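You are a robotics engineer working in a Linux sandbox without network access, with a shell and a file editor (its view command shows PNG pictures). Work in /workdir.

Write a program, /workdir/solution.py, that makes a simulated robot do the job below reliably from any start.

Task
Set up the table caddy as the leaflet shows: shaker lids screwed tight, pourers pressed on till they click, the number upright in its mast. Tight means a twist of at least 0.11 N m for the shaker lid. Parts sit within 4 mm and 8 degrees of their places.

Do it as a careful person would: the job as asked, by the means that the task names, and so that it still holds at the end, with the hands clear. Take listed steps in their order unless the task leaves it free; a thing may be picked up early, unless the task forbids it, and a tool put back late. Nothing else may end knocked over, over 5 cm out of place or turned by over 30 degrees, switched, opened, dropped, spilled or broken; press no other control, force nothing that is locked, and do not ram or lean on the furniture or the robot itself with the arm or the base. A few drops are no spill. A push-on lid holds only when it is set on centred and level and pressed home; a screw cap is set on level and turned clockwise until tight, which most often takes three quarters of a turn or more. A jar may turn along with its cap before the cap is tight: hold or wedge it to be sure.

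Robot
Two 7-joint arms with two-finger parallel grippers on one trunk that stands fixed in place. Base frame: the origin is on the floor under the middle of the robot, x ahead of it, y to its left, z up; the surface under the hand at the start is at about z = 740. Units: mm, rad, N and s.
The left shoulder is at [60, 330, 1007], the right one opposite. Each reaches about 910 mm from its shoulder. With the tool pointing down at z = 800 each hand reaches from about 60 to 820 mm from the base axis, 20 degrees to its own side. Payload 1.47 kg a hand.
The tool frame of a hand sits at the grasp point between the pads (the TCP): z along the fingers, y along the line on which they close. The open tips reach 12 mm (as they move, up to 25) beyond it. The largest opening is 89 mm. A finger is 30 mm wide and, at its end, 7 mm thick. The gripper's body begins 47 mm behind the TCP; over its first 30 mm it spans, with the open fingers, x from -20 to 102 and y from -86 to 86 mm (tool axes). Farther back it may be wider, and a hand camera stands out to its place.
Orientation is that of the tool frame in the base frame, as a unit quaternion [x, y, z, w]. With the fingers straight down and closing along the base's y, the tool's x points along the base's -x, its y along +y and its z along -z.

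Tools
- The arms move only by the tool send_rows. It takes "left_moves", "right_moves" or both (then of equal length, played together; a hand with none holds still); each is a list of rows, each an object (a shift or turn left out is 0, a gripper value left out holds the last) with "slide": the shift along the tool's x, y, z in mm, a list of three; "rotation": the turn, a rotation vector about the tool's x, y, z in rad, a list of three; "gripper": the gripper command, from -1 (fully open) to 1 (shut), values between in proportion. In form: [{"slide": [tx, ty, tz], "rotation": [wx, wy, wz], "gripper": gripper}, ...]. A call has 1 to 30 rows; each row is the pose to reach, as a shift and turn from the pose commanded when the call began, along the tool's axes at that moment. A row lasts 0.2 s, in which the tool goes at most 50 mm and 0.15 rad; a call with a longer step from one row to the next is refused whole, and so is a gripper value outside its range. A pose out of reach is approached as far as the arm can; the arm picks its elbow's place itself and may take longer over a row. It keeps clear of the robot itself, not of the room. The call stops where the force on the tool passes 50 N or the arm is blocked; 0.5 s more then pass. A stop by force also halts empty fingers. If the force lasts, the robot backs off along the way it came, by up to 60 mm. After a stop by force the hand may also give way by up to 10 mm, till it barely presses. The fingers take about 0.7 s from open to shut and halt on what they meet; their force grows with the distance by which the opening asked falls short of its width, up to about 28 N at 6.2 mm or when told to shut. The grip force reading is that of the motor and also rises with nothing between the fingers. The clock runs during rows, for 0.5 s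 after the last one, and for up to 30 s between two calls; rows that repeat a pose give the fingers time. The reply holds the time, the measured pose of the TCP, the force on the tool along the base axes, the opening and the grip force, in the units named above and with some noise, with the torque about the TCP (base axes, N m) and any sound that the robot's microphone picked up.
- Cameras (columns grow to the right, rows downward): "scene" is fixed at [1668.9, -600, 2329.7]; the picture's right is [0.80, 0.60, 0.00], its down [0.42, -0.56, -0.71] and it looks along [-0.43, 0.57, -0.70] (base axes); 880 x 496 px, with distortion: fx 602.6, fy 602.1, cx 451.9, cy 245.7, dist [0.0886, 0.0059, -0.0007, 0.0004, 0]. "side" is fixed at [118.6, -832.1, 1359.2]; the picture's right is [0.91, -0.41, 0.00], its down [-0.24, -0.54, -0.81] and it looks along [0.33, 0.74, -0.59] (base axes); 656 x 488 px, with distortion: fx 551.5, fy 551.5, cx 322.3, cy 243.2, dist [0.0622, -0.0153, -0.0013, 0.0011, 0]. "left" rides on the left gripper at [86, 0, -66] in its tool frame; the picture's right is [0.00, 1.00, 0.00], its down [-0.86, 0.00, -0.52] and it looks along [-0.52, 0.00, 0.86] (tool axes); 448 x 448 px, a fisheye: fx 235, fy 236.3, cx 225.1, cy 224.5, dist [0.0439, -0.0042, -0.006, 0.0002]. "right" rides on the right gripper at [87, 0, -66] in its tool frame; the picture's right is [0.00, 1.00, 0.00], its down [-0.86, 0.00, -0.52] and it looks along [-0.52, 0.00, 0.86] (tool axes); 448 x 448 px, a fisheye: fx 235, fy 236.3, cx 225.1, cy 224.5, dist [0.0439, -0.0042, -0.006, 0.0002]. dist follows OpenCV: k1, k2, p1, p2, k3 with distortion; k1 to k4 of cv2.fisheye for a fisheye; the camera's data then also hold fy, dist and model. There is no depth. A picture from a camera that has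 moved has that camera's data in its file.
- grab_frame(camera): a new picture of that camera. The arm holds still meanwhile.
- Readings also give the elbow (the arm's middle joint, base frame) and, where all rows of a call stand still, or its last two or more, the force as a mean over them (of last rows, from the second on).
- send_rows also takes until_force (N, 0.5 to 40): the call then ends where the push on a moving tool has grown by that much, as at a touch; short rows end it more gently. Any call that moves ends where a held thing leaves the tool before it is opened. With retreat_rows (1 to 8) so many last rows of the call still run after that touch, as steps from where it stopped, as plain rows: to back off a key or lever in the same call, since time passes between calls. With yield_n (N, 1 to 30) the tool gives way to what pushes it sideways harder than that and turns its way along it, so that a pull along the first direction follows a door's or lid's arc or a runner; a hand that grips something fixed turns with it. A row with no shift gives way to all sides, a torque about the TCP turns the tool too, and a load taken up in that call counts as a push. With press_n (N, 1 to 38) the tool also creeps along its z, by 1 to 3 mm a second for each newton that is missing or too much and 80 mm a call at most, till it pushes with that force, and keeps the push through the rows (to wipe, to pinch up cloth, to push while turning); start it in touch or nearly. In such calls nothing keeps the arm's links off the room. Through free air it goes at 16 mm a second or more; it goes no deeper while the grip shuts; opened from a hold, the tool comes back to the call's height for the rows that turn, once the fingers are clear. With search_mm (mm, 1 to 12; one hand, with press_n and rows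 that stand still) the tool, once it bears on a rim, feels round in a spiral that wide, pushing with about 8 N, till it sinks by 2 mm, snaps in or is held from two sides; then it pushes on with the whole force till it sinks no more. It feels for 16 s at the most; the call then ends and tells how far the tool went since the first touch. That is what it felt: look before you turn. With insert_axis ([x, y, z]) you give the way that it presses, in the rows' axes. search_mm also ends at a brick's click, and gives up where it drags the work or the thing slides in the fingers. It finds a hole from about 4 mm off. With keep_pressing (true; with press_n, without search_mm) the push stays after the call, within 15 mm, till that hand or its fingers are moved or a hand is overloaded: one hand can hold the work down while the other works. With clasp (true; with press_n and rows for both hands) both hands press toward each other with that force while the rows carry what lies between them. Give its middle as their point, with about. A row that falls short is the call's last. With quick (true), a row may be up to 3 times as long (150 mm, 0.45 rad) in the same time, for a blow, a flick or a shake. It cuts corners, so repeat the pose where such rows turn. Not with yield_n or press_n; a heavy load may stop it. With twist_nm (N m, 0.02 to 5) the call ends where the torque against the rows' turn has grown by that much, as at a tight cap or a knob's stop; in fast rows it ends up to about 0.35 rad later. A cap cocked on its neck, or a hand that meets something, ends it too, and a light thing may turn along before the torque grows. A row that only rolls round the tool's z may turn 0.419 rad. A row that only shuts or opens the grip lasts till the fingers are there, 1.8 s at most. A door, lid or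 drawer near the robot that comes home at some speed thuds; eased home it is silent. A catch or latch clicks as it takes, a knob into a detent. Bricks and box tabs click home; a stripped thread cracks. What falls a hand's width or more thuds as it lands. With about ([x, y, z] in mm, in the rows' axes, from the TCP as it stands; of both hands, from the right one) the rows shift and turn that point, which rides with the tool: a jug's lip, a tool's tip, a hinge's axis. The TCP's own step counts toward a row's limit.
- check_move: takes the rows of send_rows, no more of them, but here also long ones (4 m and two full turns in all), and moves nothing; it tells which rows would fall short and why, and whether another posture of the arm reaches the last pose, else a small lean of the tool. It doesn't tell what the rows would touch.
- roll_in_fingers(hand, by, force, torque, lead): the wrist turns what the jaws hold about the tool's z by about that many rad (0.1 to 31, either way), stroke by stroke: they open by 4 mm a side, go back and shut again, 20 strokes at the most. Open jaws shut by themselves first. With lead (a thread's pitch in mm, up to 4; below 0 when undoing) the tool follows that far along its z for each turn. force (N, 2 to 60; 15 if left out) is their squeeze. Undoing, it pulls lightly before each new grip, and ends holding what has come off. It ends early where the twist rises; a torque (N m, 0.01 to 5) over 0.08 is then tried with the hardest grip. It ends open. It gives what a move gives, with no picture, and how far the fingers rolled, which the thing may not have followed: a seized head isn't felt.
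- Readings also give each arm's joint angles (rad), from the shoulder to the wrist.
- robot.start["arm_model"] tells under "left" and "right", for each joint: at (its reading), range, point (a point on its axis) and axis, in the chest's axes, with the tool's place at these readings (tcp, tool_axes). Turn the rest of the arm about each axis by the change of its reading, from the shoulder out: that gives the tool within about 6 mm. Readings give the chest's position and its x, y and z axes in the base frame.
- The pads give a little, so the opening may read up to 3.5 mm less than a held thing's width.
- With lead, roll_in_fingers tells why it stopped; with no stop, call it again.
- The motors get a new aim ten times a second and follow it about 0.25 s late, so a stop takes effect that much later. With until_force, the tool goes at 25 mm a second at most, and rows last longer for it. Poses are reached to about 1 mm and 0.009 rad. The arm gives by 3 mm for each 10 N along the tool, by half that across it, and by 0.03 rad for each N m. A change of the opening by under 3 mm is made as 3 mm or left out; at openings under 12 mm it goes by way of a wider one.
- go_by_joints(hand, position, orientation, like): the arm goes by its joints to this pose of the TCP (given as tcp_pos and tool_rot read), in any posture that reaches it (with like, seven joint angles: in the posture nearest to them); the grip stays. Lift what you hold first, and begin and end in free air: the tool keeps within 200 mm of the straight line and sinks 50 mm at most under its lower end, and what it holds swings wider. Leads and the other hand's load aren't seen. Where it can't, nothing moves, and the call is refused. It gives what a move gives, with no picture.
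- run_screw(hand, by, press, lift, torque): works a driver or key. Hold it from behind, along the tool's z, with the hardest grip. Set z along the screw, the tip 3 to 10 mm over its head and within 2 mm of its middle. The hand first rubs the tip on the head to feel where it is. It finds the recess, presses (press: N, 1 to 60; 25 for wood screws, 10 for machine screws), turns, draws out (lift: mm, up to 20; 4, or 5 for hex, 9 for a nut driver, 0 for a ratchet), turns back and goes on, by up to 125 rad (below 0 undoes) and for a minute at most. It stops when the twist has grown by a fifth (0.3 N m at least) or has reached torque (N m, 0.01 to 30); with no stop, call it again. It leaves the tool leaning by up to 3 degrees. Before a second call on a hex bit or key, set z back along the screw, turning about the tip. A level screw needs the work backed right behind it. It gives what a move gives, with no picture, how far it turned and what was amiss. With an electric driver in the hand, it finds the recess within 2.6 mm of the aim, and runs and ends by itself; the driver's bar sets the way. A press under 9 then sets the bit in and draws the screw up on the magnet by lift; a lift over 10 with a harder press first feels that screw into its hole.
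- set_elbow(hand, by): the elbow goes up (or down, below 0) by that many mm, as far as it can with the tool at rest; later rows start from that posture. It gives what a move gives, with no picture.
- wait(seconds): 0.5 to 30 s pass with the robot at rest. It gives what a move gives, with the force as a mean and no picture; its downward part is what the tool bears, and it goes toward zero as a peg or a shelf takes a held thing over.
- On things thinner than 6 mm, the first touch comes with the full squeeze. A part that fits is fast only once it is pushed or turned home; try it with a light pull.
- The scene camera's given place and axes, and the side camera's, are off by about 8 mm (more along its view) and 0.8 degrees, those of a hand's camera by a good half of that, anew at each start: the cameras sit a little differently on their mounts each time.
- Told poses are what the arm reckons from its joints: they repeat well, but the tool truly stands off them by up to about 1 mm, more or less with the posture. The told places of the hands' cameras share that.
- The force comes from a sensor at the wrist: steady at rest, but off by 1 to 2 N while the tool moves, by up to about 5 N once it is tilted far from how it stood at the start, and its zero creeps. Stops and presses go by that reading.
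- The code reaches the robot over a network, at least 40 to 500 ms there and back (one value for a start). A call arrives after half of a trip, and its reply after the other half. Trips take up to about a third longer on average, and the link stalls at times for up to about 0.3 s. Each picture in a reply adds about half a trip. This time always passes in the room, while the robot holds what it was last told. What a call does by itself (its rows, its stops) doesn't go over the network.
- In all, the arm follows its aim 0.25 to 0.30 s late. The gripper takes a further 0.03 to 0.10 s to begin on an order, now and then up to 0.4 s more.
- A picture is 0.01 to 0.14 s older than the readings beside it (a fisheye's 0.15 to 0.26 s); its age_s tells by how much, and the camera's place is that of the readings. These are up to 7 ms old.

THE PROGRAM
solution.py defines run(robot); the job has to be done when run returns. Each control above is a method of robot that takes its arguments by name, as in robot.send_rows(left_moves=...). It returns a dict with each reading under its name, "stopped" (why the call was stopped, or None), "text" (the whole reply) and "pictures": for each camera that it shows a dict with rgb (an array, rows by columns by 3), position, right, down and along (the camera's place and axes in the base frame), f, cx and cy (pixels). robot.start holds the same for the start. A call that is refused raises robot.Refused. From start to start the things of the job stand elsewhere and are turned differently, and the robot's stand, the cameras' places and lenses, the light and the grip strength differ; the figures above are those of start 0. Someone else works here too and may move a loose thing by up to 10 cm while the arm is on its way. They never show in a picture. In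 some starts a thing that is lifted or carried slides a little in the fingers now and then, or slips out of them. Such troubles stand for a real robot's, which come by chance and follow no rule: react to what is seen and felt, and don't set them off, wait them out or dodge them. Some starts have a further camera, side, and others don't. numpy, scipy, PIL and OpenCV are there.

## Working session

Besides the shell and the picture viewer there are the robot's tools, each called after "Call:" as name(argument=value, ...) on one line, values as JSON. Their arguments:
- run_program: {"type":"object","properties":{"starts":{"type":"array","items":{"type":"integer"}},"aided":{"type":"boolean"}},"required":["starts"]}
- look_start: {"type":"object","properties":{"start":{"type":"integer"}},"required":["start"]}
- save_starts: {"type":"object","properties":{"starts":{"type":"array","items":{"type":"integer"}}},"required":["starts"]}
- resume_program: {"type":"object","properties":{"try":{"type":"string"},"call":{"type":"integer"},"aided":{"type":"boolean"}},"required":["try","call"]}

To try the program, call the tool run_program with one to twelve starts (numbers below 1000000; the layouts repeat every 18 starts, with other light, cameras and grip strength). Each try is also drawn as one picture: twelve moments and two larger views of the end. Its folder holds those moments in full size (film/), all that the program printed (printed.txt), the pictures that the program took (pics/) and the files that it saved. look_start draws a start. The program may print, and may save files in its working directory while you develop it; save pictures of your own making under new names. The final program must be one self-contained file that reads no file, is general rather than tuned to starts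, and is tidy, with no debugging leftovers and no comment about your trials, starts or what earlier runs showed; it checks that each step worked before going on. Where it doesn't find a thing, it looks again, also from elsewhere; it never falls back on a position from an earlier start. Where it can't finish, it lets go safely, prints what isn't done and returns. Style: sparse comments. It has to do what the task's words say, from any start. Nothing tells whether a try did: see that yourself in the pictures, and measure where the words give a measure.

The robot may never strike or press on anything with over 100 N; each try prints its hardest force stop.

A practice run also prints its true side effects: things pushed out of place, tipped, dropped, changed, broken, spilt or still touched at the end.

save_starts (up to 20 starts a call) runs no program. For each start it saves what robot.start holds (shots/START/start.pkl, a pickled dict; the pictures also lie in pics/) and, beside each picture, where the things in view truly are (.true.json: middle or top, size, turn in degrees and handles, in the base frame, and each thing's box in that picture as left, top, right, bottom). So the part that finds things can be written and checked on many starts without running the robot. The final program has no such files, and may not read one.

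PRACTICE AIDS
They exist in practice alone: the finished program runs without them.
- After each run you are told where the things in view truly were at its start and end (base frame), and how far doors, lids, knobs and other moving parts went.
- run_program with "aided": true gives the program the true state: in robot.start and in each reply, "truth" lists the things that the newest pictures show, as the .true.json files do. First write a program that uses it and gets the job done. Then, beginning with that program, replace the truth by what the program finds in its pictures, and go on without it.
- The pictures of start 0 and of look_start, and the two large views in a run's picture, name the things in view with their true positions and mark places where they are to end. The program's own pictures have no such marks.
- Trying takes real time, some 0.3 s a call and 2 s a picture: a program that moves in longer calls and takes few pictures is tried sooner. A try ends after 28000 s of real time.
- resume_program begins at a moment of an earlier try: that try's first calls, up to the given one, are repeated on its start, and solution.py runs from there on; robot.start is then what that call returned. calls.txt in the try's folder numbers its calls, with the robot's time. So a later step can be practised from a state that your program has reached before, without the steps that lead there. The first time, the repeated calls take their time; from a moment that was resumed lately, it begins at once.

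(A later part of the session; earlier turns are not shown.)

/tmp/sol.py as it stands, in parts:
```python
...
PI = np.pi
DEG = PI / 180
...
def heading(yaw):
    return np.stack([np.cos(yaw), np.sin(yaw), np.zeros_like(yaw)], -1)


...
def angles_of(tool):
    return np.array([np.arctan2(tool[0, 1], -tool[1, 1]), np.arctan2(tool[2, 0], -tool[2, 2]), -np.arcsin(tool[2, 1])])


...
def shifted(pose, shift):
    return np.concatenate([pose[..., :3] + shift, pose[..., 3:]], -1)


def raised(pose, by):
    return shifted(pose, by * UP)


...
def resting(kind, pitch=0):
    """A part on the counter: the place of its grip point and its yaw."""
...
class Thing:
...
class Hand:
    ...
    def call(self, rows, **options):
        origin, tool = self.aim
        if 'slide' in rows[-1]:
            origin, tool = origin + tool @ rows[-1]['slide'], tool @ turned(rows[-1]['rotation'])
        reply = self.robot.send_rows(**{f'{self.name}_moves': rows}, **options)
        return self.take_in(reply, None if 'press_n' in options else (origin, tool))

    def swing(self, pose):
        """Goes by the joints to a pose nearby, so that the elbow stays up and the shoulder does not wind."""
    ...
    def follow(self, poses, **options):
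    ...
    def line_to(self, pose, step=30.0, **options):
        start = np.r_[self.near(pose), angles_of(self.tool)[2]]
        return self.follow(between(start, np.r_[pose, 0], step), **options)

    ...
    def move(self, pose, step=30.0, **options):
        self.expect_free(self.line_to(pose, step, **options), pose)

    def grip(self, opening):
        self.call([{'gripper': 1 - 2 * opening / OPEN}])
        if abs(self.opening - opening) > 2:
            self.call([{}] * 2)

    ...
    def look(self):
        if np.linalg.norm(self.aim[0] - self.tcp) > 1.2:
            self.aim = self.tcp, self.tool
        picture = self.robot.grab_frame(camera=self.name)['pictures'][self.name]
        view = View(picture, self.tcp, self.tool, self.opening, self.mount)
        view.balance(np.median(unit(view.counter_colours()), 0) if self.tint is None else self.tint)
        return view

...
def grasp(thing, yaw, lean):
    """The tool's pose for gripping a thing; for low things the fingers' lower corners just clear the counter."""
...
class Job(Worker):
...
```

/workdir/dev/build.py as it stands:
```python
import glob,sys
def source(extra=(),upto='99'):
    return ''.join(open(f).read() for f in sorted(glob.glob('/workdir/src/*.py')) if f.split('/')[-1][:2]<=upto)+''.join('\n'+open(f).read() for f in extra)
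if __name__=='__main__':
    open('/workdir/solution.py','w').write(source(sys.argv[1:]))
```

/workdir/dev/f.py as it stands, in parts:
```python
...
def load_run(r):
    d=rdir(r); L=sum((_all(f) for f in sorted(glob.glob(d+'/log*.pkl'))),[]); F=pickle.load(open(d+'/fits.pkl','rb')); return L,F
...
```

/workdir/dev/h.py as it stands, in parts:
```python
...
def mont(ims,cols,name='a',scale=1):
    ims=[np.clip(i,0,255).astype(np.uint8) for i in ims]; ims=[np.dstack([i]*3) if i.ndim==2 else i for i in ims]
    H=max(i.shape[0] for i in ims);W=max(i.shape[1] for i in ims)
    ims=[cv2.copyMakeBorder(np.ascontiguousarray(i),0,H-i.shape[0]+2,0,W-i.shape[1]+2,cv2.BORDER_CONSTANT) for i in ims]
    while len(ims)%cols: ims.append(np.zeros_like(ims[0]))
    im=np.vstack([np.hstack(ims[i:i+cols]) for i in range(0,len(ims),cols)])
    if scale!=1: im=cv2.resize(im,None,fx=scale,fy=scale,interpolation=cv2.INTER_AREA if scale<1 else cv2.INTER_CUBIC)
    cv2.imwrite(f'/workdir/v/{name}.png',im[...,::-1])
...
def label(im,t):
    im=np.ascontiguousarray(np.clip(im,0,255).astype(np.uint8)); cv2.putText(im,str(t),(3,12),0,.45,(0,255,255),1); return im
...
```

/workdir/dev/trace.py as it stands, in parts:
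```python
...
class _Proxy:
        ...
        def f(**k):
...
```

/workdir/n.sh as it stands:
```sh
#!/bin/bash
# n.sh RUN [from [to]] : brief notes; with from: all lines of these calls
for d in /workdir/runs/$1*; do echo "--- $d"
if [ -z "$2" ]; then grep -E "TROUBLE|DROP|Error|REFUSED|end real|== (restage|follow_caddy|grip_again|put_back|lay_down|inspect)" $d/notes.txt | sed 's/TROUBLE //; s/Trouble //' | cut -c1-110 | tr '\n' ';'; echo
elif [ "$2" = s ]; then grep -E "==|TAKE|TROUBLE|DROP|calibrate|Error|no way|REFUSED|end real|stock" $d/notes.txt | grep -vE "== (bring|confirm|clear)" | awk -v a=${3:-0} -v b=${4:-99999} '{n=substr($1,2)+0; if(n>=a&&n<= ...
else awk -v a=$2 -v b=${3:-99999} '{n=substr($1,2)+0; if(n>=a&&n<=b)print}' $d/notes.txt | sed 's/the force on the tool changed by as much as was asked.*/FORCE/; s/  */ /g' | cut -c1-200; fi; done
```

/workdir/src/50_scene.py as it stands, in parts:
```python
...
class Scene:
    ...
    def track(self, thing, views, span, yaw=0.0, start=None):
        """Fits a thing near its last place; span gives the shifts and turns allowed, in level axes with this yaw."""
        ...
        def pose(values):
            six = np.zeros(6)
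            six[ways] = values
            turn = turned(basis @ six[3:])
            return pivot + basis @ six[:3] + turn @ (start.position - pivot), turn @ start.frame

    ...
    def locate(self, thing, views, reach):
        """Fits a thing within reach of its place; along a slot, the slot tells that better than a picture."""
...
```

```bash
cd /workdir; cat src/60_plan.py; sed -n 1,128p src/30_models.py
```

```text
# ---------------------------------------------------------------- choosing hand and grasp

LEANS = np.array([0, 8, 16, 24, 32, -8, -16]) * DEG
HOVER = {'shaker': 55, 'cruet': 70, 'lid': 45, 'pourer': 50, 'mast': 45, 'card': 45}


@dataclass
class Goal:
    """Where a thing is to go: the place of its foot in a base's axes (or on the counter), and how it may be turned."""
    foot: np.ndarray
    base: object = None
    turns: tuple = ()
    pitch: int = 0
    rise: float = 15.0
    back: float = 0.0
    sweep: int = 0

    @property
    def place(self):
        return self.base.point(*self.foot) if self.base else self.foot

    def yaws(self, hold):
        """The hand's yaws that give the thing one of its turns."""
        if not self.turns:
            return YAWS
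        way = axes(0.0, self.lean(hold)) @ hold[1][:, 2 if self.pitch else 0]
        return np.array(self.turns) + (self.base.yaw if self.base else 0) - np.arctan2(way[1], way[0])

    def lean(self, hold):
        upright = np.arctan2(hold[1][0, 2], -hold[1][2, 2])
        return min(wrap(upright + self.pitch * DEG), wrap(upright - self.pitch * DEG), key=abs)

    def pose(self, hold, yaw):
        yaw, lean = np.broadcast_arrays(yaw, self.lean(hold))
        return np.concatenate([self.place - axes(yaw, lean) @ hold[0], yaw[..., None], lean[..., None]], -1)

    def lookout(self, pose):
        """From where the hand sees both its load and the goal."""
        return shifted(pose, (self.rise + self.back / 2) * UP - self.back * heading(pose[..., 3]))


def grasp(thing, yaw, lean):
    """The tool's pose for gripping a thing; for low things the fingers' lower corners just clear the counter."""
    point = thing.point(z=GRIP_HEIGHT[thing.kind]) - thing.sway
    across, along = 0.0, {'shaker': 4, 'cruet': 4, 'mast': 9, 'card': 13}.get(thing.kind)
    if along is None or thing.pitch:
        pitch, slant = thing.pitch, lean
        if thing.kind == 'lid' and thing.lying:
            pitch, slant = 0, lean - np.copysign(PI / 2, lean)
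        height = RESTS[thing.kind][pitch] + GRIP_HEIGHT[thing.kind] * np.cos(pitch * DEG)
        across = -7 * np.clip(slant / (25 * DEG), -1, 1)
        room = height - min(1.5, height / 3) - (15 - abs(across)) * abs(np.sin(slant))
        along = max(fingertip(thing.width) - room / np.cos(slant), 4)
    yaw, lean = np.broadcast_arrays(yaw, lean)
    return np.concatenate([point - axes(yaw, lean) @ [across, 0, along], yaw[..., None], lean[..., None]], -1)


def pressing(point, yaw, lean):
    """The tool's pose with the lowest edge of the fingertips across a point."""
    place = point - axes(yaw, lean) @ [-15 * np.sign(lean), 0, fingertip(13)]
    return np.stack(np.broadcast_arrays(*np.moveaxis(place, -1, 0), yaw, lean), -1)


def hold_of(thing, pose):
    tool = tool_of(pose)
    return (thing.position - pose[:3]) @ tool, tool.T @ thing.frame


def crowding(gaps):
    things, counter = gaps[..., :-1], gaps[..., -1]
    return np.where((things.min(-1) > 2.5) & (counter > 0), 8 * np.exp(-np.maximum(things, 0) / 6).sum(-1), np.inf)


def pick_costs(hand, poses, opening, hover, things):
    levels = stacked(poses, [0, 25, hover + 25])
    return hand.strain(levels).max(1) + crowding(hand.gaps(levels, things, opening)).max(1)


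def set_costs(hand, width, hold, goal, things):
    """Cost of each of the goal's yaws; with a sweep, of turning on clockwise by so many steps at least."""
    poses = goal.pose(hold, goal.yaws(hold))
    levels = np.stack([poses, raised(poses, 25), raised(poses, goal.rise + 25), goal.lookout(poses)], 1)
    others = [thing for thing in things if thing is not goal.base or thing.kind in ('caddy', 'holder')]
    strain, crowded = hand.strain(levels), crowding(hand.gaps(levels, others, width + 13))
    costs = strain.max(1) + crowded.max(1)
    if goal.sweep:
        rolls, seated = hand.posture(poses)[2], strain[:, :2].max(1) + crowded[:, :2].max(1)
        onward = [np.where(np.abs(rolls - np.roll(rolls, k)) < PI, np.roll(seated, k), np.inf)
                  for k in range(2 * goal.sweep)]
        costs = np.maximum(costs, np.minimum(np.max(onward, 0), np.max(onward[:goal.sweep + 1], 0) + 2.5))
    return costs


def grasp_ways(thing, goal):
    """Leans and yaws at which a thing may be gripped.  A quarter turn is made by leaning one way, then the other;
    of the things that lie, only a pourer goes straight to its seat."""
    turn = thing.pitch - goal.pitch
    if turn > 90 or turn and goal.base and thing.kind != 'pourer':
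        return []
    on_end = not thing.lying and thing.kind not in FLAT
    if turn == 90:
        ways = [(lean * DEG, PI * (lean > 0)) for lean in (48, 55, 62, -28, -35) if lean > 0 or not goal.base]
    else:
        ways = product(LEANS, [0]) if on_end else product(np.r_[LEANS, -24 * DEG], (0, PI))
    return [(lean, YAWS if on_end else np.array([thing.yaw + side])) for lean, side in ways]


@dataclass
class Move:
    cost: float
    thing: Thing
    hand: Hand
    yaw: float
    lean: float
    set_yaw: float


def moves(hands, thing, goal, things):
    """All ways of taking a thing to a goal with one grasp, the best first."""
    found = []
    for hand in hands:
        for lean, yaws in grasp_ways(thing, goal):
            poses = grasp(thing, yaws, lean)
            picks = pick_costs(hand, poses, thing.jaws, HOVER[thing.kind], things)
            picks += abs(lean) * (1 if thing.pitch or thing.kind == 'pourer' else 3) + 2 * (lean < -25 * DEG)
            if np.isfinite(picks).any():
                hold = hold_of(thing, poses[0])
                ends = goal.yaws(hold)
                costs = picks[:, None] + set_costs(hand, thing.width, hold, goal, things)
                costs += 0.2 * np.abs(wrap(yaws[:, None] - ends))
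                for pick in np.argsort(costs.min(1))[:9:4]:
                    found.append(Move(costs[pick].min(), thing, hand, yaws[pick], lean, ends[costs[pick].argmin()]))
    return sorted((move for move in found if np.isfinite(move.cost)), key=lambda move: move.cost)


def pushes(hands, thing, things, inland):
    """Ways of pushing a thing to a roomy place with shut fingers, as (cost, hand, start, end), the best first."""
    middle, found = thing.point(z=SOLIDS[thing.kind][0][4] / 2), []
    tip = np.r_[middle[:2], max(middle[2] - 4, TABLE + 3)]
    things = [other for other in things if other.distance(middle) < 450]
    for way, length in product(YAWS, (60, 110, 170)):
        ahead = heading(way)
        track = middle + np.outer(np.linspace(0, length, 12), ahead)
        track[-1, 2] = TABLE + 12
        room = np.min([other.distance(track) for other in things], 0)
        if room.min() < min(room[0], WIDTHS[thing.kind] / 2) - 3 or room[-1] < 35 or inland(track[-1]) < 40:
            continue
        gain = min(room[-1], 90) / 15 - max(track[-1, 0] - 600, 0) / 40
        for hand, lean, aside in product(hands, np.array([0, 24, 45, -24]) * DEG, (-5, 5)):
            course = tip + aside * heading(way + PI / 2) + np.outer(np.linspace(-30, length - 25, 5), ahead)
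            poses = pressing(course[:, None], way + YAWS[::3], lean)
            poses = poses[:, np.isfinite(hand.strain(poses).max(0))]
            costs = hand.strain(poses).max(0) + crowding(hand.gaps(poses, things, 0)).max(0) - gain
            for back in (0, 12, 25, 50) if np.isfinite(costs).any() else ():
                starts = shifted(poses[0], -back * ahead)
                total = costs + pick_costs(hand, starts, 0, 50, things + [thing]) + (length + back) / 80
                found.append((total.min(), hand, starts[total.argmin()], poses[-1, total.argmin()]))
    return sorted((push for push in found if np.isfinite(push[0])), key=lambda push: push[0])


# ---------------------------------------------------------------- shapes, each as the edges seen from an eye

CADDY_TOP = TABLE + 32
WELLS = {'cheese': (-68, -35), 'chili': (0, -35), 'herbs': (68, -35), 'oil': (-68, 37), 'vinegar': (68, 37)}
SHAKERS, CRUETS = ('cheese', 'chili', 'herbs'), ('oil', 'vinegar')
JARS, ROUND, FLAT = ('shaker', 'cruet'), ('shaker', 'cruet', 'pourer'), ('mast', 'card')
SOCKET = (0, 37)
# Where a part can sit: on what, and where its foot then is.
SEATS = {**{jar: {'caddy': (*well, 8)} for jar, well in WELLS.items()},
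         'lid': dict.fromkeys(SHAKERS, (0, 0, 62)), 'pourer': dict.fromkeys(CRUETS, (0, 0, 94)),
         'mast': {'holder': (-45, 0, 5), 'caddy': (*SOCKET, 8)}, 'card': {'holder': (40, 0, 5), 'mast': (0, 0, 128)}}
CADDY_RIM = np.vstack([oblong(210, 140, 32, step=5), oblong(21, 13, 32, SOCKET)]
                      + [ring(25 if jar in SHAKERS else 22, 32, well, 4) for jar, well in WELLS.items()])
LID_HOLES = [(0, 0)] + [tuple(10.5 * heading(k * PI / 4)[:2]) for k in range(8)]


def facing(edges, eye, side=1):
    return edges[side * np.einsum('ni,ni->n', np.cross(edges[:, 1], UP), eye - edges[:, 0]) > 0]


def silhouette(corners, eye, step=2.0):
    """Outline of the convex body with these corners."""
    rays = corners - eye
    along = rays.mean(0) / np.linalg.norm(rays.mean(0))
    across = np.linalg.svd(along[None])[2][1:]
    order = cv2.convexHull((rays @ across.T / (rays @ along)[:, None]).astype(np.float32), returnPoints=False)[:, 0]
    return np.vstack([line(a, b, step) for a, b in zip(corners[order], corners[np.roll(order, -1)])])


def round_body(*profile):
    return np.vstack([ring(radius, z)[:, 0] for radius, z in profile])


def block(length, width, low, high):
    return np.array([(a * length / 2, b * width / 2, z) for a in (-1, 1) for b in (-1, 1) for z in (low, high)])


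def flanks(profile, eye):
    edges = silhouette(round_body(*profile), eye)
    return edges[np.abs(edges[:, 1, 2]) > 0.3]


LID_BODY = round_body((23.5, 0), (23.5, 13), (22, 16), (15, 18))
CAP_TOP = 19.7
CAP_BODY = round_body((14.8, 0), (14.8, 15.6), (9.3, CAP_TOP))
LABELS = {'shaker': (24.15, 22, 50), 'cruet': (21.15, 33.6, 67.6)}
FILLINGS = {'shaker': round_body((21.5, 4), (21.2, 52), (18.2, 63), (18, 66.5)),
            'cruet': round_body((18.5, 3.5), (18.7, 71.5), (12, 82.5))}


def caddy_shape(eye):
    return np.vstack([CADDY_RIM, facing(oblong(210, 140, step=10), eye)])


def label_shape(eye, kind):
    radius, low, high = LABELS[kind]
    borders = [facing(ring(radius, z, step=2), eye) for z in (low, high)]
    return np.vstack(borders + [flanks([(radius, low), (radius, high)], eye)])


def shaker_shape(eye):
    return np.vstack([ring(18.35, 66.5, step=1.5), label_shape(eye, 'shaker')])


def cruet_shape(eye):
    shoulder = [facing(ring(21, 71), eye, -1)] if eye[2] > 83 + 2 * np.hypot(*eye[:2]) else []
    return np.vstack([ring(12.5, 83, step=1.5), label_shape(eye, 'cruet')] + shoulder)


def lying_jar_shape(eye, kind):
    _, low, high = LABELS[kind]
    filling = silhouette(FILLINGS[kind], eye)
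    return np.vstack([filling[(filling[:, 0, 2] < low - 1) | (filling[:, 0, 2] > high + 1)], label_shape(eye, kind)])


def lid_shape(eye):
    return np.vstack([ring(2.3, 18.3, hole) for hole in LID_HOLES] + [silhouette(LID_BODY, eye, 3)])


def cup_shape(eye):
    """A lid that is not upright."""
    rim = [ring(22.5, step=3)] if eye[2] < 0 else []
    return np.vstack(rim + [silhouette(LID_BODY, eye, 3)])


def pourer_shape(eye):
    return np.vstack([silhouette(CAP_BODY, eye), flanks([(3.2, 24), (2.1, 42)], eye)])


def end_edges(eye, x, width, heights):
    """The short edges across a flat thing's near end, densely, as they alone tell where it is along its length."""
    in_sight, x = abs(eye[0]) > x + 2 * abs(eye[1]), np.copysign(x, eye[0])
    return [line((x, -width / 2, z), (x, width / 2, z), width / 9) for z in heights if in_sight]


def mast_shape(eye):
    post = np.vstack([silhouette(block(20, 12, 0, 123), eye, 3), *end_edges(eye, 10, 10, [0])])
    rays = eye - post[:, 0]
    by_head = post[:, 0] + rays * (141 - post[:, 0, 2:]) / np.maximum(rays[:, 2:], 1)
    slot = [oblong(62, 4, 141, step=2)] if eye[2] > 141 + 2 * abs(eye[1]) else []
    return np.vstack([silhouette(block(68, 12, 123, 141), eye), *end_edges(eye, 34, 10, (123, 141)), *slot,
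                      post[(post[:, 0, 2] < 121) & (np.abs(by_head[:, :2]) > (34, 6)).any(1)]])


def card_shape(eye):
    return np.vstack([silhouette(block(60, 3, 0, 62), eye), *end_edges(eye, 30, 2, (0, 62))])


def holder_shape(eye):
    return np.vstack([oblong(160, 50, 22, step=4), facing(oblong(160, 50, step=8), eye)])


def standing(z, yaw=0.0):
    return lambda v: (np.array([v[0], v[1], z]), spin(v[2] if len(v) > 2 else yaw))


def resting(kind, pitch=0):
    """A part on the counter: the place of its grip point and its yaw."""
    def pose(values):
        yaw = values[2] if len(values) > 2 else 0.0
        frame = spin(yaw + PI / 2) @ turned([pitch * DEG, 0, 0]) if pitch else spin(yaw)
        foot = values[:2] - GRIP_HEIGHT[kind] * frame[:2, 2]
        return np.r_[foot, TABLE + RESTS[kind][pitch]], frame
    return pose
```

```bash
cd /workdir; tail -3 runs/051_start201/calls.txt | cut -c1-200; head -3 runs/051_start201/calls.txt | cut -c1-200; cat src/10_base.py; sed -n 128,214p src/30_models.py; cd dev; python3 - <<'E'
from f import *
L,F=load_run('051')
print([t for t in L[71]['truth'] if 'lid' in t['name']])
print([t for t in L[70]['truth'] if 'lid' in t['name']])
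E
```

```text
937 1531.0 s go_by_joints
938 1532.2 s go_by_joints
939 1533.4 s go_by_joints
1 1.2 s send_rows
2 3.2 s go_by_joints
3 4.8 s go_by_joints
"""Sets up the table caddy: shakers, lids, cruets, pourers, mast and number card.

Lengths are in mm, angles in rad.  A tool pose is (x, y, z, yaw, lean): yaw is the way in which the
hand camera stands out and lean tips the fingers toward that side.  The jaws close level, unless a
sixth value banks the tool.
"""
from dataclasses import dataclass, replace
from itertools import product

import cv2
import numpy as np
from scipy import ndimage
from scipy.optimize import least_squares
from scipy.spatial.transform import Rotation

PI = np.pi
DEG = PI / 180
TABLE = 740.0
COUNTER, BACK = ((190, 980), (-720, 480)), ((480, 1000), (-400, 450))
OPEN = 88.8
UP = np.array([0.0, 0.0, 1.0])
YAWS = np.arange(-180, 180, 10) * DEG


class Trouble(Exception):
    """A step did not work out and may be tried again."""


class Lost(Trouble):
    def __init__(self, thing):
        super().__init__(f'the {thing.name} is not where it was')


def wrap(angle, period=2 * PI):
    return (angle + period / 2) % period - period / 2


def heading(yaw):
    return np.stack([np.cos(yaw), np.sin(yaw), np.zeros_like(yaw)], -1)


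def axes(yaw, lean=0.0, bank=0.0):
    """Tool axes as columns; works on arrays too."""
    yaw, lean, bank = (np.asarray(angle, float)[..., None] for angle in np.broadcast_arrays(yaw, lean, bank))
    ahead, right = heading(yaw[..., 0]), heading(yaw[..., 0] - PI / 2)
    right, up = np.cos(bank) * right - np.sin(bank) * UP, np.cos(bank) * UP + np.sin(bank) * right
    return np.stack([np.cos(lean) * ahead + np.sin(lean) * up, right, np.sin(lean) * ahead - np.cos(lean) * up], -1)


def tool_of(poses):
    return axes(*np.moveaxis(poses[..., 3:], -1, 0))


def angles_of(tool):
    return np.array([np.arctan2(tool[0, 1], -tool[1, 1]), np.arctan2(tool[2, 0], -tool[2, 2]), -np.arcsin(tool[2, 1])])


def spin(yaw):
    return np.stack([heading(yaw), heading(yaw + PI / 2), UP], -1)


def turned(vector):
    return Rotation.from_rotvec(vector).as_matrix()


def shifted(pose, shift):
    return np.concatenate([pose[..., :3] + shift, pose[..., 3:]], -1)


def raised(pose, by):
    return shifted(pose, by * UP)


def stacked(poses, lifts):
    return poses[:, None] + np.outer(lifts, [0, 0, 1, 0, 0])


def canted(pose, pivot, way, angle):
    """The pose tipped about a pivot toward a level direction."""
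    turn = turned(np.cross(UP, way) * angle)
    return np.r_[pivot + turn @ (pose[:3] - pivot), angles_of(turn @ tool_of(pose))]

def leaflet_shape(eye):
    return oblong(420, 300.7, step=8)[..., [0, 2, 1]] + [(0, 0, 150.3), (0, 0, 0)]


def leaning(values):
    """The leaflet's face: the middle of its lower edge and the way it runs."""
    return np.array([*values[:2], TABLE]), spin(values[2]) @ turned([-28.2 * DEG, 0, 0])


SHAPES = {'caddy': caddy_shape, 'shaker': shaker_shape, 'cruet': cruet_shape, 'lid': lid_shape, 'pourer': pourer_shape,
          'mast': mast_shape, 'card': card_shape, 'holder': holder_shape, 'leaflet': leaflet_shape}
# Upright prisms in a thing's own axes: half length, half width, corner radius, bottom, top.
SOLIDS = {'caddy': [(105, 70, 0, 0, 32)], 'shaker': [(24, 24, 24, 0, 57), (21, 21, 21, 57, 74)],
          'cruet': [(21, 21, 21, 0, 85), (13, 13, 13, 85, 107)], 'lid': [(23.5, 23.5, 23.5, 0, 18)],
          'pourer': [(15, 15, 15, 0, 19), (3, 3, 3, 19, 42)], 'mast': [(10, 6, 0, 0, 123), (34, 6, 0, 123, 141)],
          'card': [(30, 1.5, 0, 0, 62)], 'holder': [(80, 25, 0, 0, 22)], 'leaflet': [(210, 40, 0, -50, 301)],
          'shelf': [(300, 900, 0, 85, 135), (220, 900, 0, 135, 700)], 'cabinet': [(225, 350, 0, -50, 190)],
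          'hand': [(90, 90, 90, -20, 300)]}
WIDTHS = {'shaker': 48, 'cruet': 41.5, 'lid': 46.7, 'pourer': 29.8, 'mast': 12, 'card': 3}
GRIP_HEIGHT = {'shaker': 51, 'cruet': 70, 'lid': 7, 'pourer': 8, 'mast': 130, 'card': 48}
# How a part can rest: the angle of its axis from the upright in degrees, and the height of its foot then.
RESTS = {'shaker': {0: 0, 90: 24}, 'cruet': {0: 0, 90: 21}, 'lid': {0: 0, 90: 23.5, 180: 18.3},
         'pourer': {0: 0, 90: 15, 115: 20.2}, 'mast': {0: 0, 90: 6}, 'card': {0: 0, 90: 1.5}}


def shape_of(kind, pitch):
    if pitch and kind in JARS:
        return lambda eye: lying_jar_shape(eye, kind)
    return cup_shape if pitch and kind == 'lid' else SHAPES[kind]


@dataclass(eq=False)
class Thing:
    name: str
    kind: str
    position: np.ndarray
    frame: np.ndarray
    base: object = None
    closed: bool = False

    @property
    def pitch(self):
        """The angle of the rest that is nearest to how it is now."""
        return max(RESTS.get(self.kind, [0]), key=lambda pitch: -abs(np.cos(pitch * DEG) - self.frame[2, 2]))

    @property
    def seated(self):
        return bool(self.base) and self.base.kind != 'holder'

    @property
    def lying(self):
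        return 0 < self.pitch < 180

    @property
    def yaw(self):
        way = self.frame[:, 2 if self.lying else 0]
        return np.arctan2(way[1], way[0])

    @property
    def width(self):
        """Between the jaws; a flat thing that lies is gripped by its ends."""
        return 2 * SOLIDS[self.kind][-1][0] if self.kind in FLAT and self.lying else WIDTHS[self.kind]

    @property
    def sway(self):
        """The offset of the grip of a thing that leans sideways in its slot; the shutting jaws set it upright."""
        across = heading(self.yaw + PI / 2)
        return GRIP_HEIGHT[self.kind] * (self.frame[:, 2] @ across) * across

    @property
    def jaws(self):
        return min(self.width + (24 if self.kind in FLAT else 19) + 2 * np.linalg.norm(self.sway), OPEN)

    def point(self, x=0.0, y=0.0, z=0.0):
        return self.position + self.frame @ [x, y, z]

    def distance(self, points):
        local = (points - self.point(y=40 if self.kind == 'leaflet' else 0)) @ self.frame
        x, y, z = np.abs(local[..., 0]), np.abs(local[..., 1]), local[..., 2]
        distances = [beyond(beyond(x - length + radius, y - width + radius) - radius, np.maximum(low - z, z - high))
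                     for length, width, radius, low, high in SOLIDS[self.kind]]
        return np.min(distances, 0)


def beyond(a, b):
    return np.sqrt(np.maximum(a, 0) ** 2 + np.maximum(b, 0) ** 2) + np.minimum(np.maximum(a, b), 0)
[{'name': 'shaker lid', 'centre': [531.0, -48.0, 819.0], 'size': [47.0, 47.0, 18.0], 'yaw': -158.0, 'tilt': 0, 'foot_top_z': [810.0, 828.0]}, {'name': 'shaker lid', 'centre': [530.0, -117.0, 819.0], 'size': [47.0, 47.0, 18.0], 'yaw': -81.0, 'tilt': 0, 'foot_top_z': [810.0, 828.0]}, {'name': 'shaker lid', 'centre': [313.0, -70.0, 749.0], 'size': [47.0, 47.0, 18.0], 'yaw': 133.0, 'tilt': 180, 'foot_top_z': [740.0, 758.0]}]
[]
```

```bash
cd /workdir; for a in "035_start38 365 374" "035_start42 685 695" "035_start43 348 357" "035_start36 353 362" "035_start36 442 451" "040_start144 394 404" "040_start144 500 510" "049_start201 508 518" "049_start201 606 620"; do ./n.sh $a | grep -A3 -E "^---|until_force': 3" | grep -vE "'off'|==|^--$" | sed 's/ j .*//' | tail -4; echo; done
```

```text
[370 809s] > r 16 {'until_force': 3} [ 528.3 -240.4 775.8] 100.5 -27.8 F [0.3, -1.0, 0.6] Tz 0.02 w 46.9 j67 [0.831, -1.827] FORCE
[371 811s] > r 3 [ 528.3 -240.4 775.8] 100.5 -27.8 F [0.1, -0.9, 0.5] Tz 0.02 w 46.9 j67 [0.831, -1.827] 
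[372 812s] > r 1 {'g': -0.37} [ 528.3 -240.4 775.7] 100.5 -27.8 F [0.2, -1.0, 0.4] Tz 0.01 w 60.7 j67 [0.831, -1.827] 
[373 814s] > r 6 [ 528.2 -240.6 820.4] 100.5 -27.8 F [0.0, -0.9, 0.1] Tz 0.02 w 60.7 j67 [0.906, -1.827] 

[691 1245s] > r 16 {'until_force': 3} [ 492.4 -170.4 778.2] 100.1 -28.0 F [-0.4, 0.4, 0.8] Tz 0.02 w 46.8 j67 [0.883, -0.813] FORCE
[692 1247s] > r 3 [ 492.6 -170.4 778.2] 100.1 -28.0 F [-0.2, 0.5, 0.3] Tz 0.02 w 46.8 j67 [0.883, -0.813] 
[693 1248s] > r 1 {'g': -0.37} [ 492.6 -170.4 778.1] 100.1 -28.0 F [0.0, 0.3, 0.2] Tz 0.03 w 60.8 j67 [0.883, -0.813] 
[694 1250s] > r 6 [ 492.5 -169.8 823.1] 100.1 -28.0 F [0.0, 0.5, 0.2] Tz 0.01 w 60.8 j67 [0.981, -0.864] 

[353 736s] > r 16 {'until_force': 3} [ 539.5 -234.4 774.4] -59.8 -35.1 F [-0.4, -0.6, 2.5] Tz -0.06 w 46.7 j67 [1.094, 1.412] FORCE
[354 738s] > r 3 [ 539.5 -234.4 774.4] -59.8 -35.1 F [-0.6, -0.5, 2.0] Tz -0.08 w 46.7 j67 [1.094, 1.412] 
[355 739s] > r 1 {'g': -0.37} [ 539.6 -234.4 774.3] -59.7 -35.4 F [-0.7, -0.6, 1.8] Tz -0.09 w 60.8 j67 [1.101, 1.408] 
[356 741s] > r 6 [ 538.6 -234.4 819.3] -59.7 -35.4 F [-0.5, -0.5, 1.7] Tz -0.07 w 60.8 j67 [1.161, 1.415] 

[358 726s] > l 16 {'until_force': 3} [477. 123.5 780.7] -20.0 -41.7 F [0.0, 0.1, 0.4] Tz 0.01 w 46.8 j67 [1.714, -0.185] FORCE
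[359 728s] > l 3 [476.9 124. 780.5] -20.0 -41.7 F [-0.3, 0.6, 0.5] Tz 0.05 w 46.8 j67 [1.712, -0.185] 
[360 729s] > l 1 {'g': -0.37} [476.9 123.9 780.8] -20.1 -41.9 F [-0.2, 0.7, 0.5] Tz 0.07 w 60.9 j67 [1.717, -0.183] 
[361 731s] > l 6 [476.4 124.1 825.7] -20.0 -41.9 F [-0.1, 0.3, 0.6] Tz 0.02 w 60.9 j67 [1.799, -0.182] 

[447 913s] > r 16 {'until_force': 3} [439.4 124.6 776.3] -19.8 -34.7 F [-0.3, 0.8, 0.0] Tz 0.06 w 46.0 j67 [1.506, 0.628] FORCE
[448 915s] > r 3 [439.4 124.6 776.3] -19.8 -34.7 F [-0.2, 0.6, -0.4] Tz 0.05 w 46.0 j67 [1.506, 0.628] 
[449 916s] > r 1 {'g': -0.35} [439.4 124.6 776.3] -19.8 -34.7 F [-0.3, 0.5, -0.3] Tz 0.05 w 60.5 j67 [1.506, 0.628] 
[450 918s] > r 6 [439.6 124.5 820.7] -19.8 -34.7 F [0.0, 0.2, -0.4] Tz 0.04 w 60.5 j67 [1.576, 0.663] 

[401 787s] > r 16 {'until_force': 3} [ 607.4 -308. 769.4] -80.0 54.9 F [1.2, 3.2, -1.7] Tz -0.19 w 46.8
[402 788s] > r 3 [ 607.5 -308. 769.4] -79.9 54.9 F [0.6, 3.5, 0.4] Tz -0.21 w 46.8
[403 790s] > r 1 {'g': -0.37} [ 607.4 -308. 767.4] -80.0 54.9 F [1.3, 3.7, -2.4] Tz -0.21 w 60.8
[404 792s] > r 6 [ 607.5 -307.7 812.1] -79.9 54.8 F [1.2, 3.6, -2.5] Tz -0.19 w 60.8

[506 981s] > r 16 {'until_force': 3} [ 608.8 -312.2 776.3] 99.8 -27.6 F [0.7, 2.2, -1.0] Tz -0.05 w 46.8
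[507 982s] > r 3 [ 608.8 -312.2 776.3] 99.8 -27.6 F [0.3, 2.0, 1.5] Tz -0.06 w 46.8
[508 984s] > r 1 {'g': -0.37} [ 608.8 -312.2 774.8] 99.8 -27.6 F [0.9, 2.2, -1.0] Tz -0.07 w 60.8
[509 986s] > r 6 [ 608.3 -312.2 819.8] 99.8 -27.6 F [0.8, 2.3, -1.1] Tz -0.06 w 60.8

[514 852s] > r 16 {'until_force': 3} [275.1 -4.3 773. ] 140.1 -39.4 F [-0.4, 0.3, 0.5] Tz 0.0 w 46.4
[515 854s] > r 3 [275.1 -4.2 773. ] 140.0 -39.5 F [-0.6, -0.5, 3.3] Tz -0.02 w 46.4
[516 855s] > r 1 {'g': -0.36} [275. -4.6 771.7] 140.0 -39.5 F [-0.1, 0.1, 0.6] Tz 0.0 w 60.8
[517 856s] > r 6 [275. -4.6 817. ] 140.0 -39.5 F [-0.3, 0.1, 0.2] Tz 0.01 w 60.8

[616 1011s] > r 16 {'until_force': 3} [275.8 -39.9 776.9] 139.8 -32.5 F [-0.3, -0.4, 1.2] Tz 0.0 w 46.4
[617 1012s] > r 3 [275.9 -39.8 776.9] 139.6 -32.6 F [-0.4, -1.1, 3.6] Tz 0.0 w 46.4
[618 1013s] > r 1 {'g': -0.36} [276.2 -40.5 775. ] 140.2 -32.6 F [-0.1, 0.0, 0.6] Tz 0.01 w 60.5
[619 1015s] > r 6 [276.4 -41. 819.7] 140.2 -32.6 F [0.2, 0.0, 0.3] Tz -0.02 w 60.5
```

```bash
cd /workdir; cat > /tmp/y.py <<'E'
def _run(robot):
    job=Job(robot); h=job.hands[1]
    def truth():
        h.look(); c=[t for t in _S['truth'] or [] if t['name']=='shaker lid' and t['centre'][2]<815 and t['centre'][0]<430]
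        return c[0] if c else None
    def show(tag):
        t=truth(); return tag+(' %s %s'%(t['tilt'],np.array(t['centre'])) if t else ' ?')
    print(show('held'))
    def lay(press,lift=0):
        p=h.pose; p[3:]=angles_of(h.aim[1])[:2]
        h.line_to(np.r_[p[:2],771,p[3:]],2.5,until_force=3)
        a=show('touch')
        h.follow([raised(h.pose,-press)]); f=h.force
        h.grip(h.opening+14); b=show('open')
        h.move(raised(h.pose,45),15)
        print('   ',a,f,b,show('up'),flush=True)
    lay(0)
    Y=140*DEG
    for dip,press in [(0,0),(1,0),(0,-1),(1,-1),(1,1.5),(2,0),(-1,0),(0,1.5),(0.5,0),(0,0),(1,0),(1.5,-0.5)]:
        t=truth()
        if t is None or t['tilt']>100:
            h.move(np.r_[300,-60,850,Y,0]); t=truth()
        if t is None: print('gone'); return
        c=np.array(t['centre'])
        if t['tilt']>100:
            lid=Thing('lid','lid',*resting('lid',180)(np.r_[c[:2],0]))
            p=grasp(lid,Y,55*DEG); h.grip(66); h.move(np.r_[p[:2],850,Y,20*DEG]); h.swing(raised(p,70)); h.move(raised(p,30)); h.line_to(p,5,until_force=8)
            h.call([{'gripper':1}]); l0=h.pose[4]; h.move(raised(h.pose,70),12); h.swing(np.r_[290,-50,840,Y,10*DEG]); h.swing(np.r_[280,-45,820,Y,l0-(90-dip)*DEG])
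        elif t['tilt']>80:
            p=raised(h.pose,-45); h.line_to(p,5,until_force=8); h.call([{'gripper':1}]); l0=h.pose[4]+90*DEG; h.move(raised(h.pose,40),12)
        else: print('upright'); return
        h.move(np.r_[280,-45,805,Y,l0-(90-dip)*DEG])
        print(dip,press,'from',t['tilt'],'turn %.1f'%np.degrees(l0-h.pose[4]),show('held'))
        lay(press)
E
python3 dev/build.py dev/trace.py /tmp/y.py
```

```text
(no output)
```

Call:
resume_program(try="051_start201", call=918, aided=true)

```text
start 201: the program ran to its end; ended at 1528 s after 24 calls; force stops 0; side effects: none; picture: runs/052_start201/film.png
truly, at the start (base frame, mm): table caddy middle [498.0, -48.0, 756.0], turned 88.0 degrees; cheese shaker middle [489.0, 168.0, 777.0], turned 15.0 degrees; chili shaker middle [412.0, 196.0, 777.0], turned -75.0 degrees; herb shaker middle [283.0, 123.0, 777.0], turned 125.0 degrees; oil cruet middle [359.0, 62.0, 793.0], turned 22.0 degrees; vinegar cruet middle [310.0, 210.0, 793.0], turned 14.0 degrees; number mast middle [505.0, -220.0, 815.0], turned -90.0 degrees; table number card middle [505.0, -305.0, 776.0], turned -90.0 degrees; shaker lid middle [330.0, -439.0, 749.0], turned -76.0 degrees; shaker lid middle [376.0, -269.0, 749.0], turned 50.0 degrees; shaker lid middle [328.0, -33.0, 749.0], turned 146.0 degrees; pourer middle [269.0, -279.0, 755.0], turned -43.0 degrees; pourer middle [627.0, -269.0, 755.0], turned 25.0 degrees; number holder middle [505.0, -265.0, 751.0], turned -90.0 degrees; caddy leaflet middle [688.0, 18.0, 873.0], turned -91.0 degrees
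truly, at the end (base frame, mm): 
held 90 [290. -51. 792.]
    touch 90 [289. -51. 763.] [-0.1 -0.2  0.6] open 90 [290. -50. 764.] up 90 [290. -50. 764.]
0 0 from 90 turn 90.0 held 90 [294. -56. 792.]
    touch 90 [294. -56. 763.] [-0.1 -0.1  0.7] open 90 [296. -53. 764.] up ?
gone
```

```bash
cd /workdir; ./n.sh 052_start201 0 30 | sed 's/ j .*//'; cd dev; python3 - <<'E'
from f import *
L,F=load_run('052')
mont([label(e['pic']['rgb'].copy(),str(i)) for i,e in enumerate(L)],4)
for i,e in enumerate(L): print(i,[(t['name'],t['centre'],t['tilt']) for t in e['truth'] if 'lid' in t['name']])
E
```

```text
--- /workdir/runs/052_start201
[1 0s] look 0
[2 1505s] > r 16 {'until_force': 3} [275.1 -39.9 776.1] 139.9 -35.0 F [-0.3, -0.1, 0.9] Tz -0.01 w 46.4
[3 1505s] look 1
[4 1507s] > r 3 [275.2 -39.9 776. ] 139.9 -35.0 F [-0.1, -0.2, 0.6] Tz 0.0 w 46.4
[5 1508s] > r 1 {'g': -0.36} [275.2 -39.9 776.1] 139.9 -35.0 F [0.0, -0.2, 0.5] Tz 0.01 w 60.5
[6 1508s] look 2
[7 1510s] > r 6 [275.4 -39.6 821.2] 139.9 -35.0 F [0.2, -0.3, 0.6] Tz 0.01 w 60.5
[8 1510s] look 3
[9 1510s] look 4
[10 1513s] > r 12 {'until_force': 8} [276.1 -39.5 776.1] 139.9 -35.0 F [0.2, 0.0, 0.9] Tz -0.01 w 60.5
[11 1515s] > r 1 {'g': 1} [276.1 -39.4 776.2] 139.9 -35.0 F [-0.1, -0.1, 0.6] Tz 0.01 w 46.8
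[12 1516s] > r 6 [276.7 -39.2 816.4] 139.9 -35.0 F [0.0, -0.1, 0.2] Tz 0.01 w 46.8
[13 1518s] > r 3 [280.3 -45.1 805.2] 139.9 -35.0 F [0.2, 0.0, 0.5] Tz 0.0 w 46.8
[14 1518s] look 5
[15 1521s] > r 16 {'until_force': 3} [280.7 -44.8 776.4] 139.9 -35.0 F [-0.5, -0.1, 1.2] Tz 0.01 w 46.8
[16 1521s] look 6
[17 1522s] > r 3 [280.7 -44.8 776.4] 139.9 -35.0 F [0.0, -0.3, 0.7] Tz 0.02 w 46.8
[18 1523s] > r 1 {'g': -0.37} [280.7 -44.7 776.4] 139.9 -35.0 F [0.1, 0.0, 0.5] Tz 0.0 w 60.8
[19 1523s] look 7
[20 1525s] > r 6 [280.5 -44.7 821. ] 139.9 -35.0 F [0.2, 0.0, 0.4] Tz 0.0 w 60.8
[21 1525s] look 8
[22 1525s] look 9
[23 1528s] > r 7 [300.3 -59.6 850.3] 140.2 -0.0 F [-0.1, 0.0, 0.1] Tz -0.01 w 60.8
[24 1528s] look 10
[24 1528s] end real 35
0 [('shaker lid', [531.0, -48.0, 819.0], 0), ('shaker lid', [530.0, -117.0, 819.0], 0), ('shaker lid', [290.0, -51.0, 792.0], 90)]
1 [('shaker lid', [531.0, -48.0, 819.0], 0), ('shaker lid', [530.0, -117.0, 819.0], 0), ('shaker lid', [289.0, -51.0, 763.0], 90)]
2 [('shaker lid', [531.0, -48.0, 819.0], 0), ('shaker lid', [530.0, -117.0, 819.0], 0), ('shaker lid', [290.0, -50.0, 764.0], 90)]
3 [('shaker lid', [531.0, -48.0, 819.0], 0), ('shaker lid', [530.0, -117.0, 819.0], 0), ('shaker lid', [290.0, -50.0, 764.0], 90)]
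4 [('shaker lid', [531.0, -48.0, 819.0], 0), ('shaker lid', [530.0, -117.0, 819.0], 0), ('shaker lid', [290.0, -50.0, 764.0], 90)]
5 [('shaker lid', [531.0, -48.0, 819.0], 0), ('shaker lid', [530.0, -117.0, 819.0], 0), ('shaker lid', [294.0, -56.0, 792.0], 90)]
6 [('shaker lid', [531.0, -48.0, 819.0], 0), ('shaker lid', [530.0, -117.0, 819.0], 0), ('shaker lid', [294.0, -56.0, 763.0], 90)]
7 [('shaker lid', [531.0, -48.0, 819.0], 0), ('shaker lid', [530.0, -117.0, 819.0], 0), ('shaker lid', [296.0, -53.0, 764.0], 90)]
8 []
9 []
10 []
```

View /workdir/v/a.png

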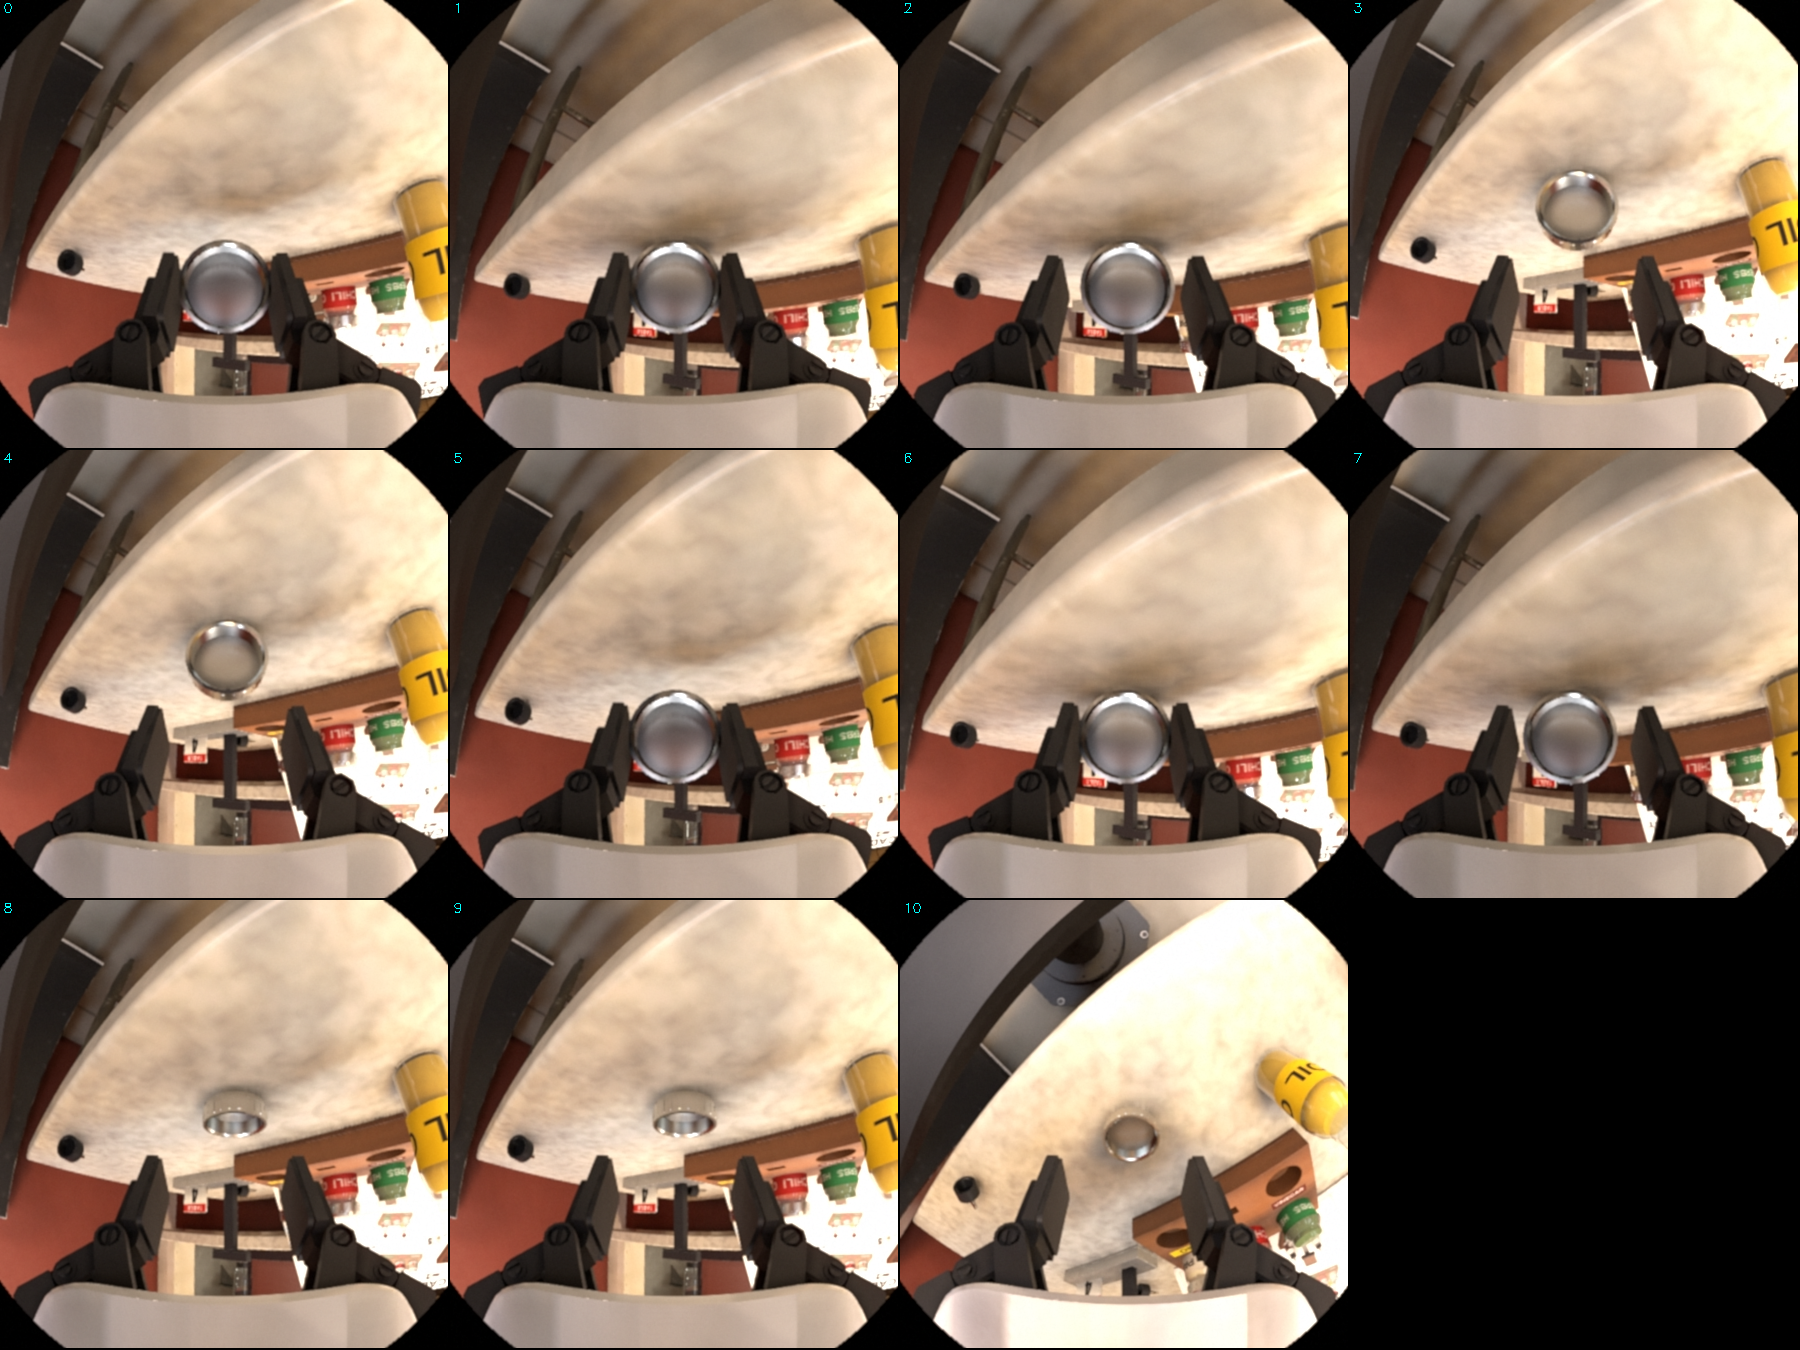

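```bash
cd /workdir; cat > /tmp/y.py <<'E'
def _run(robot):
    job=Job(robot); h=job.hands[1]; h.mount=np.array([1.8,4.0,-0.4,0,-0.2,-0.5]); sc=job.scene; Y=140*DEG
    def truth():
        c=[t for t in _S['truth'] or [] if t['name']=='shaker lid' and t['centre'][2]<815 and t['centre'][0]<430]
        return ' %s %s'%(c[0]['tilt'],np.array(c[0]['centre'])) if c else ' ?'
    def lay(press,wide):
        p=h.pose; p[3:]=angles_of(h.aim[1])[:2]
        h.line_to(np.r_[p[:2],771,p[3:]],2.5,until_force=3); l=h.pose[4]
        h.follow([raised(h.pose,-press)]); c=h.tcp-15*heading(Y)
        h.grip(h.opening+wide); h.look(); b=truth(); h.call([{}]*6); h.look(); b+=truth()
        h.move(raised(h.pose,45),15); v=h.look(); b+=truth()
        up=Thing('lid','lid',*resting('lid',90)(np.r_[c[:2],Y+PI])); f=sc.locate(up,[v],8)
        print('   ',b,'%.2f'%f.score,flush=True)
        return (90,c) if ' 90 ' in truth() else (180,c-22*heading(Y))
    tilt,c=lay(1.5,36)
    for dip,press,wide in [(0,0,36)]*4+[(1,0,36)]*4+[(0,1.5,36)]*3+[(-1,0,36)]*3:
        if tilt>100:
            h.move(np.r_[c[:2],830,Y,0]); lid=Thing('lid','lid',*resting('lid',180)(np.r_[c[:2],0])); f=sc.track(lid,[h.look()],(20,20,0,0,0,0)); lid.position=f.position
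            if f.score<.3: print('gone'); return
            p=grasp(lid,Y,55*DEG); h.grip(70); h.swing(np.r_[p[:2],850,Y,20*DEG]); h.swing(raised(p,70)); h.move(raised(p,30)); h.line_to(p,5,until_force=8)
            h.call([{'gripper':1}]); l0=h.pose[4]; h.move(raised(h.pose,70),12); h.swing(np.r_[290,-50,840,Y,10*DEG]); h.swing(np.r_[280,-45,820,Y,l0-(90-dip)*DEG])
        else:
            p=raised(h.pose,-45); p=shifted(p,np.random.uniform(-5,5)*heading(Y+PI/2)); h.line_to(p,5,until_force=8); h.grip(60); h.call([{'gripper':1}]); l0=h.pose[4]+90*DEG; h.move(raised(h.pose,40),12)
        h.move(np.r_[280,-45,805,Y,l0-(90-dip)*DEG]); h.look()
        print(dip,press,wide,'from',tilt,'turn %.1f'%np.degrees(l0-h.pose[4]),truth(),end='')
        if h.opening<40: print('empty'); return
        tilt,c=lay(press,wide)
E
python3 dev/build.py dev/trace.py /tmp/y.py
```

```text
(no output)
```

Call:
resume_program(try="051_start201", call=918, aided=true)

```text
start 201: the program ran to its end; ended at 1514 s after 10 calls; force stops 0; side effects: none; picture: runs/053_start201/film.png
truly, at the start (base frame, mm): table caddy middle [498.0, -48.0, 756.0], turned 88.0 degrees; cheese shaker middle [489.0, 168.0, 777.0], turned 15.0 degrees; chili shaker middle [412.0, 196.0, 777.0], turned -75.0 degrees; herb shaker middle [283.0, 123.0, 777.0], turned 125.0 degrees; oil cruet middle [359.0, 62.0, 793.0], turned 22.0 degrees; vinegar cruet middle [310.0, 210.0, 793.0], turned 14.0 degrees; number mast middle [505.0, -220.0, 815.0], turned -90.0 degrees; table number card middle [505.0, -305.0, 776.0], turned -90.0 degrees; shaker lid middle [330.0, -439.0, 749.0], turned -76.0 degrees; shaker lid middle [376.0, -269.0, 749.0], turned 50.0 degrees; shaker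 lid middle [328.0, -33.0, 749.0], turned 146.0 degrees; pourer middle [269.0, -279.0, 755.0], turned -43.0 degrees; pourer middle [627.0, -269.0, 755.0], turned 25.0 degrees; number holder middle [505.0, -265.0, 751.0], turned -90.0 degrees; caddy leaflet middle [688.0, 18.0, 873.0], turned -91.0 degrees
truly, at the end (base frame, mm): 
     177 [315. -71. 750.] ? ? 0.18
gone
```

```bash
cd /workdir; sed -i 's/c-22\*heading(Y)/c-35*heading(Y)/; s/if f.score<.3: print(.gone.); return/print("%.2f"%f.score,end=" ")/' /tmp/y.py; python3 dev/build.py dev/trace.py /tmp/y.py; grep fit runs/053_start201/notes.txt | tail -2
```

```text
[8 1512s]   fit 2 lid v 2 (2.5, 2.5, 2.5, 0, 0, 2.0) score 0.18 seen 1.00 d [13.6  4.9  2.1] 
[10 1514s]   fit 3 lid v 3 (20, 20, 0, 0, 0, 0) score 0.30 seen 1.00 d [ 9.2 -2.9  0. ] 
```

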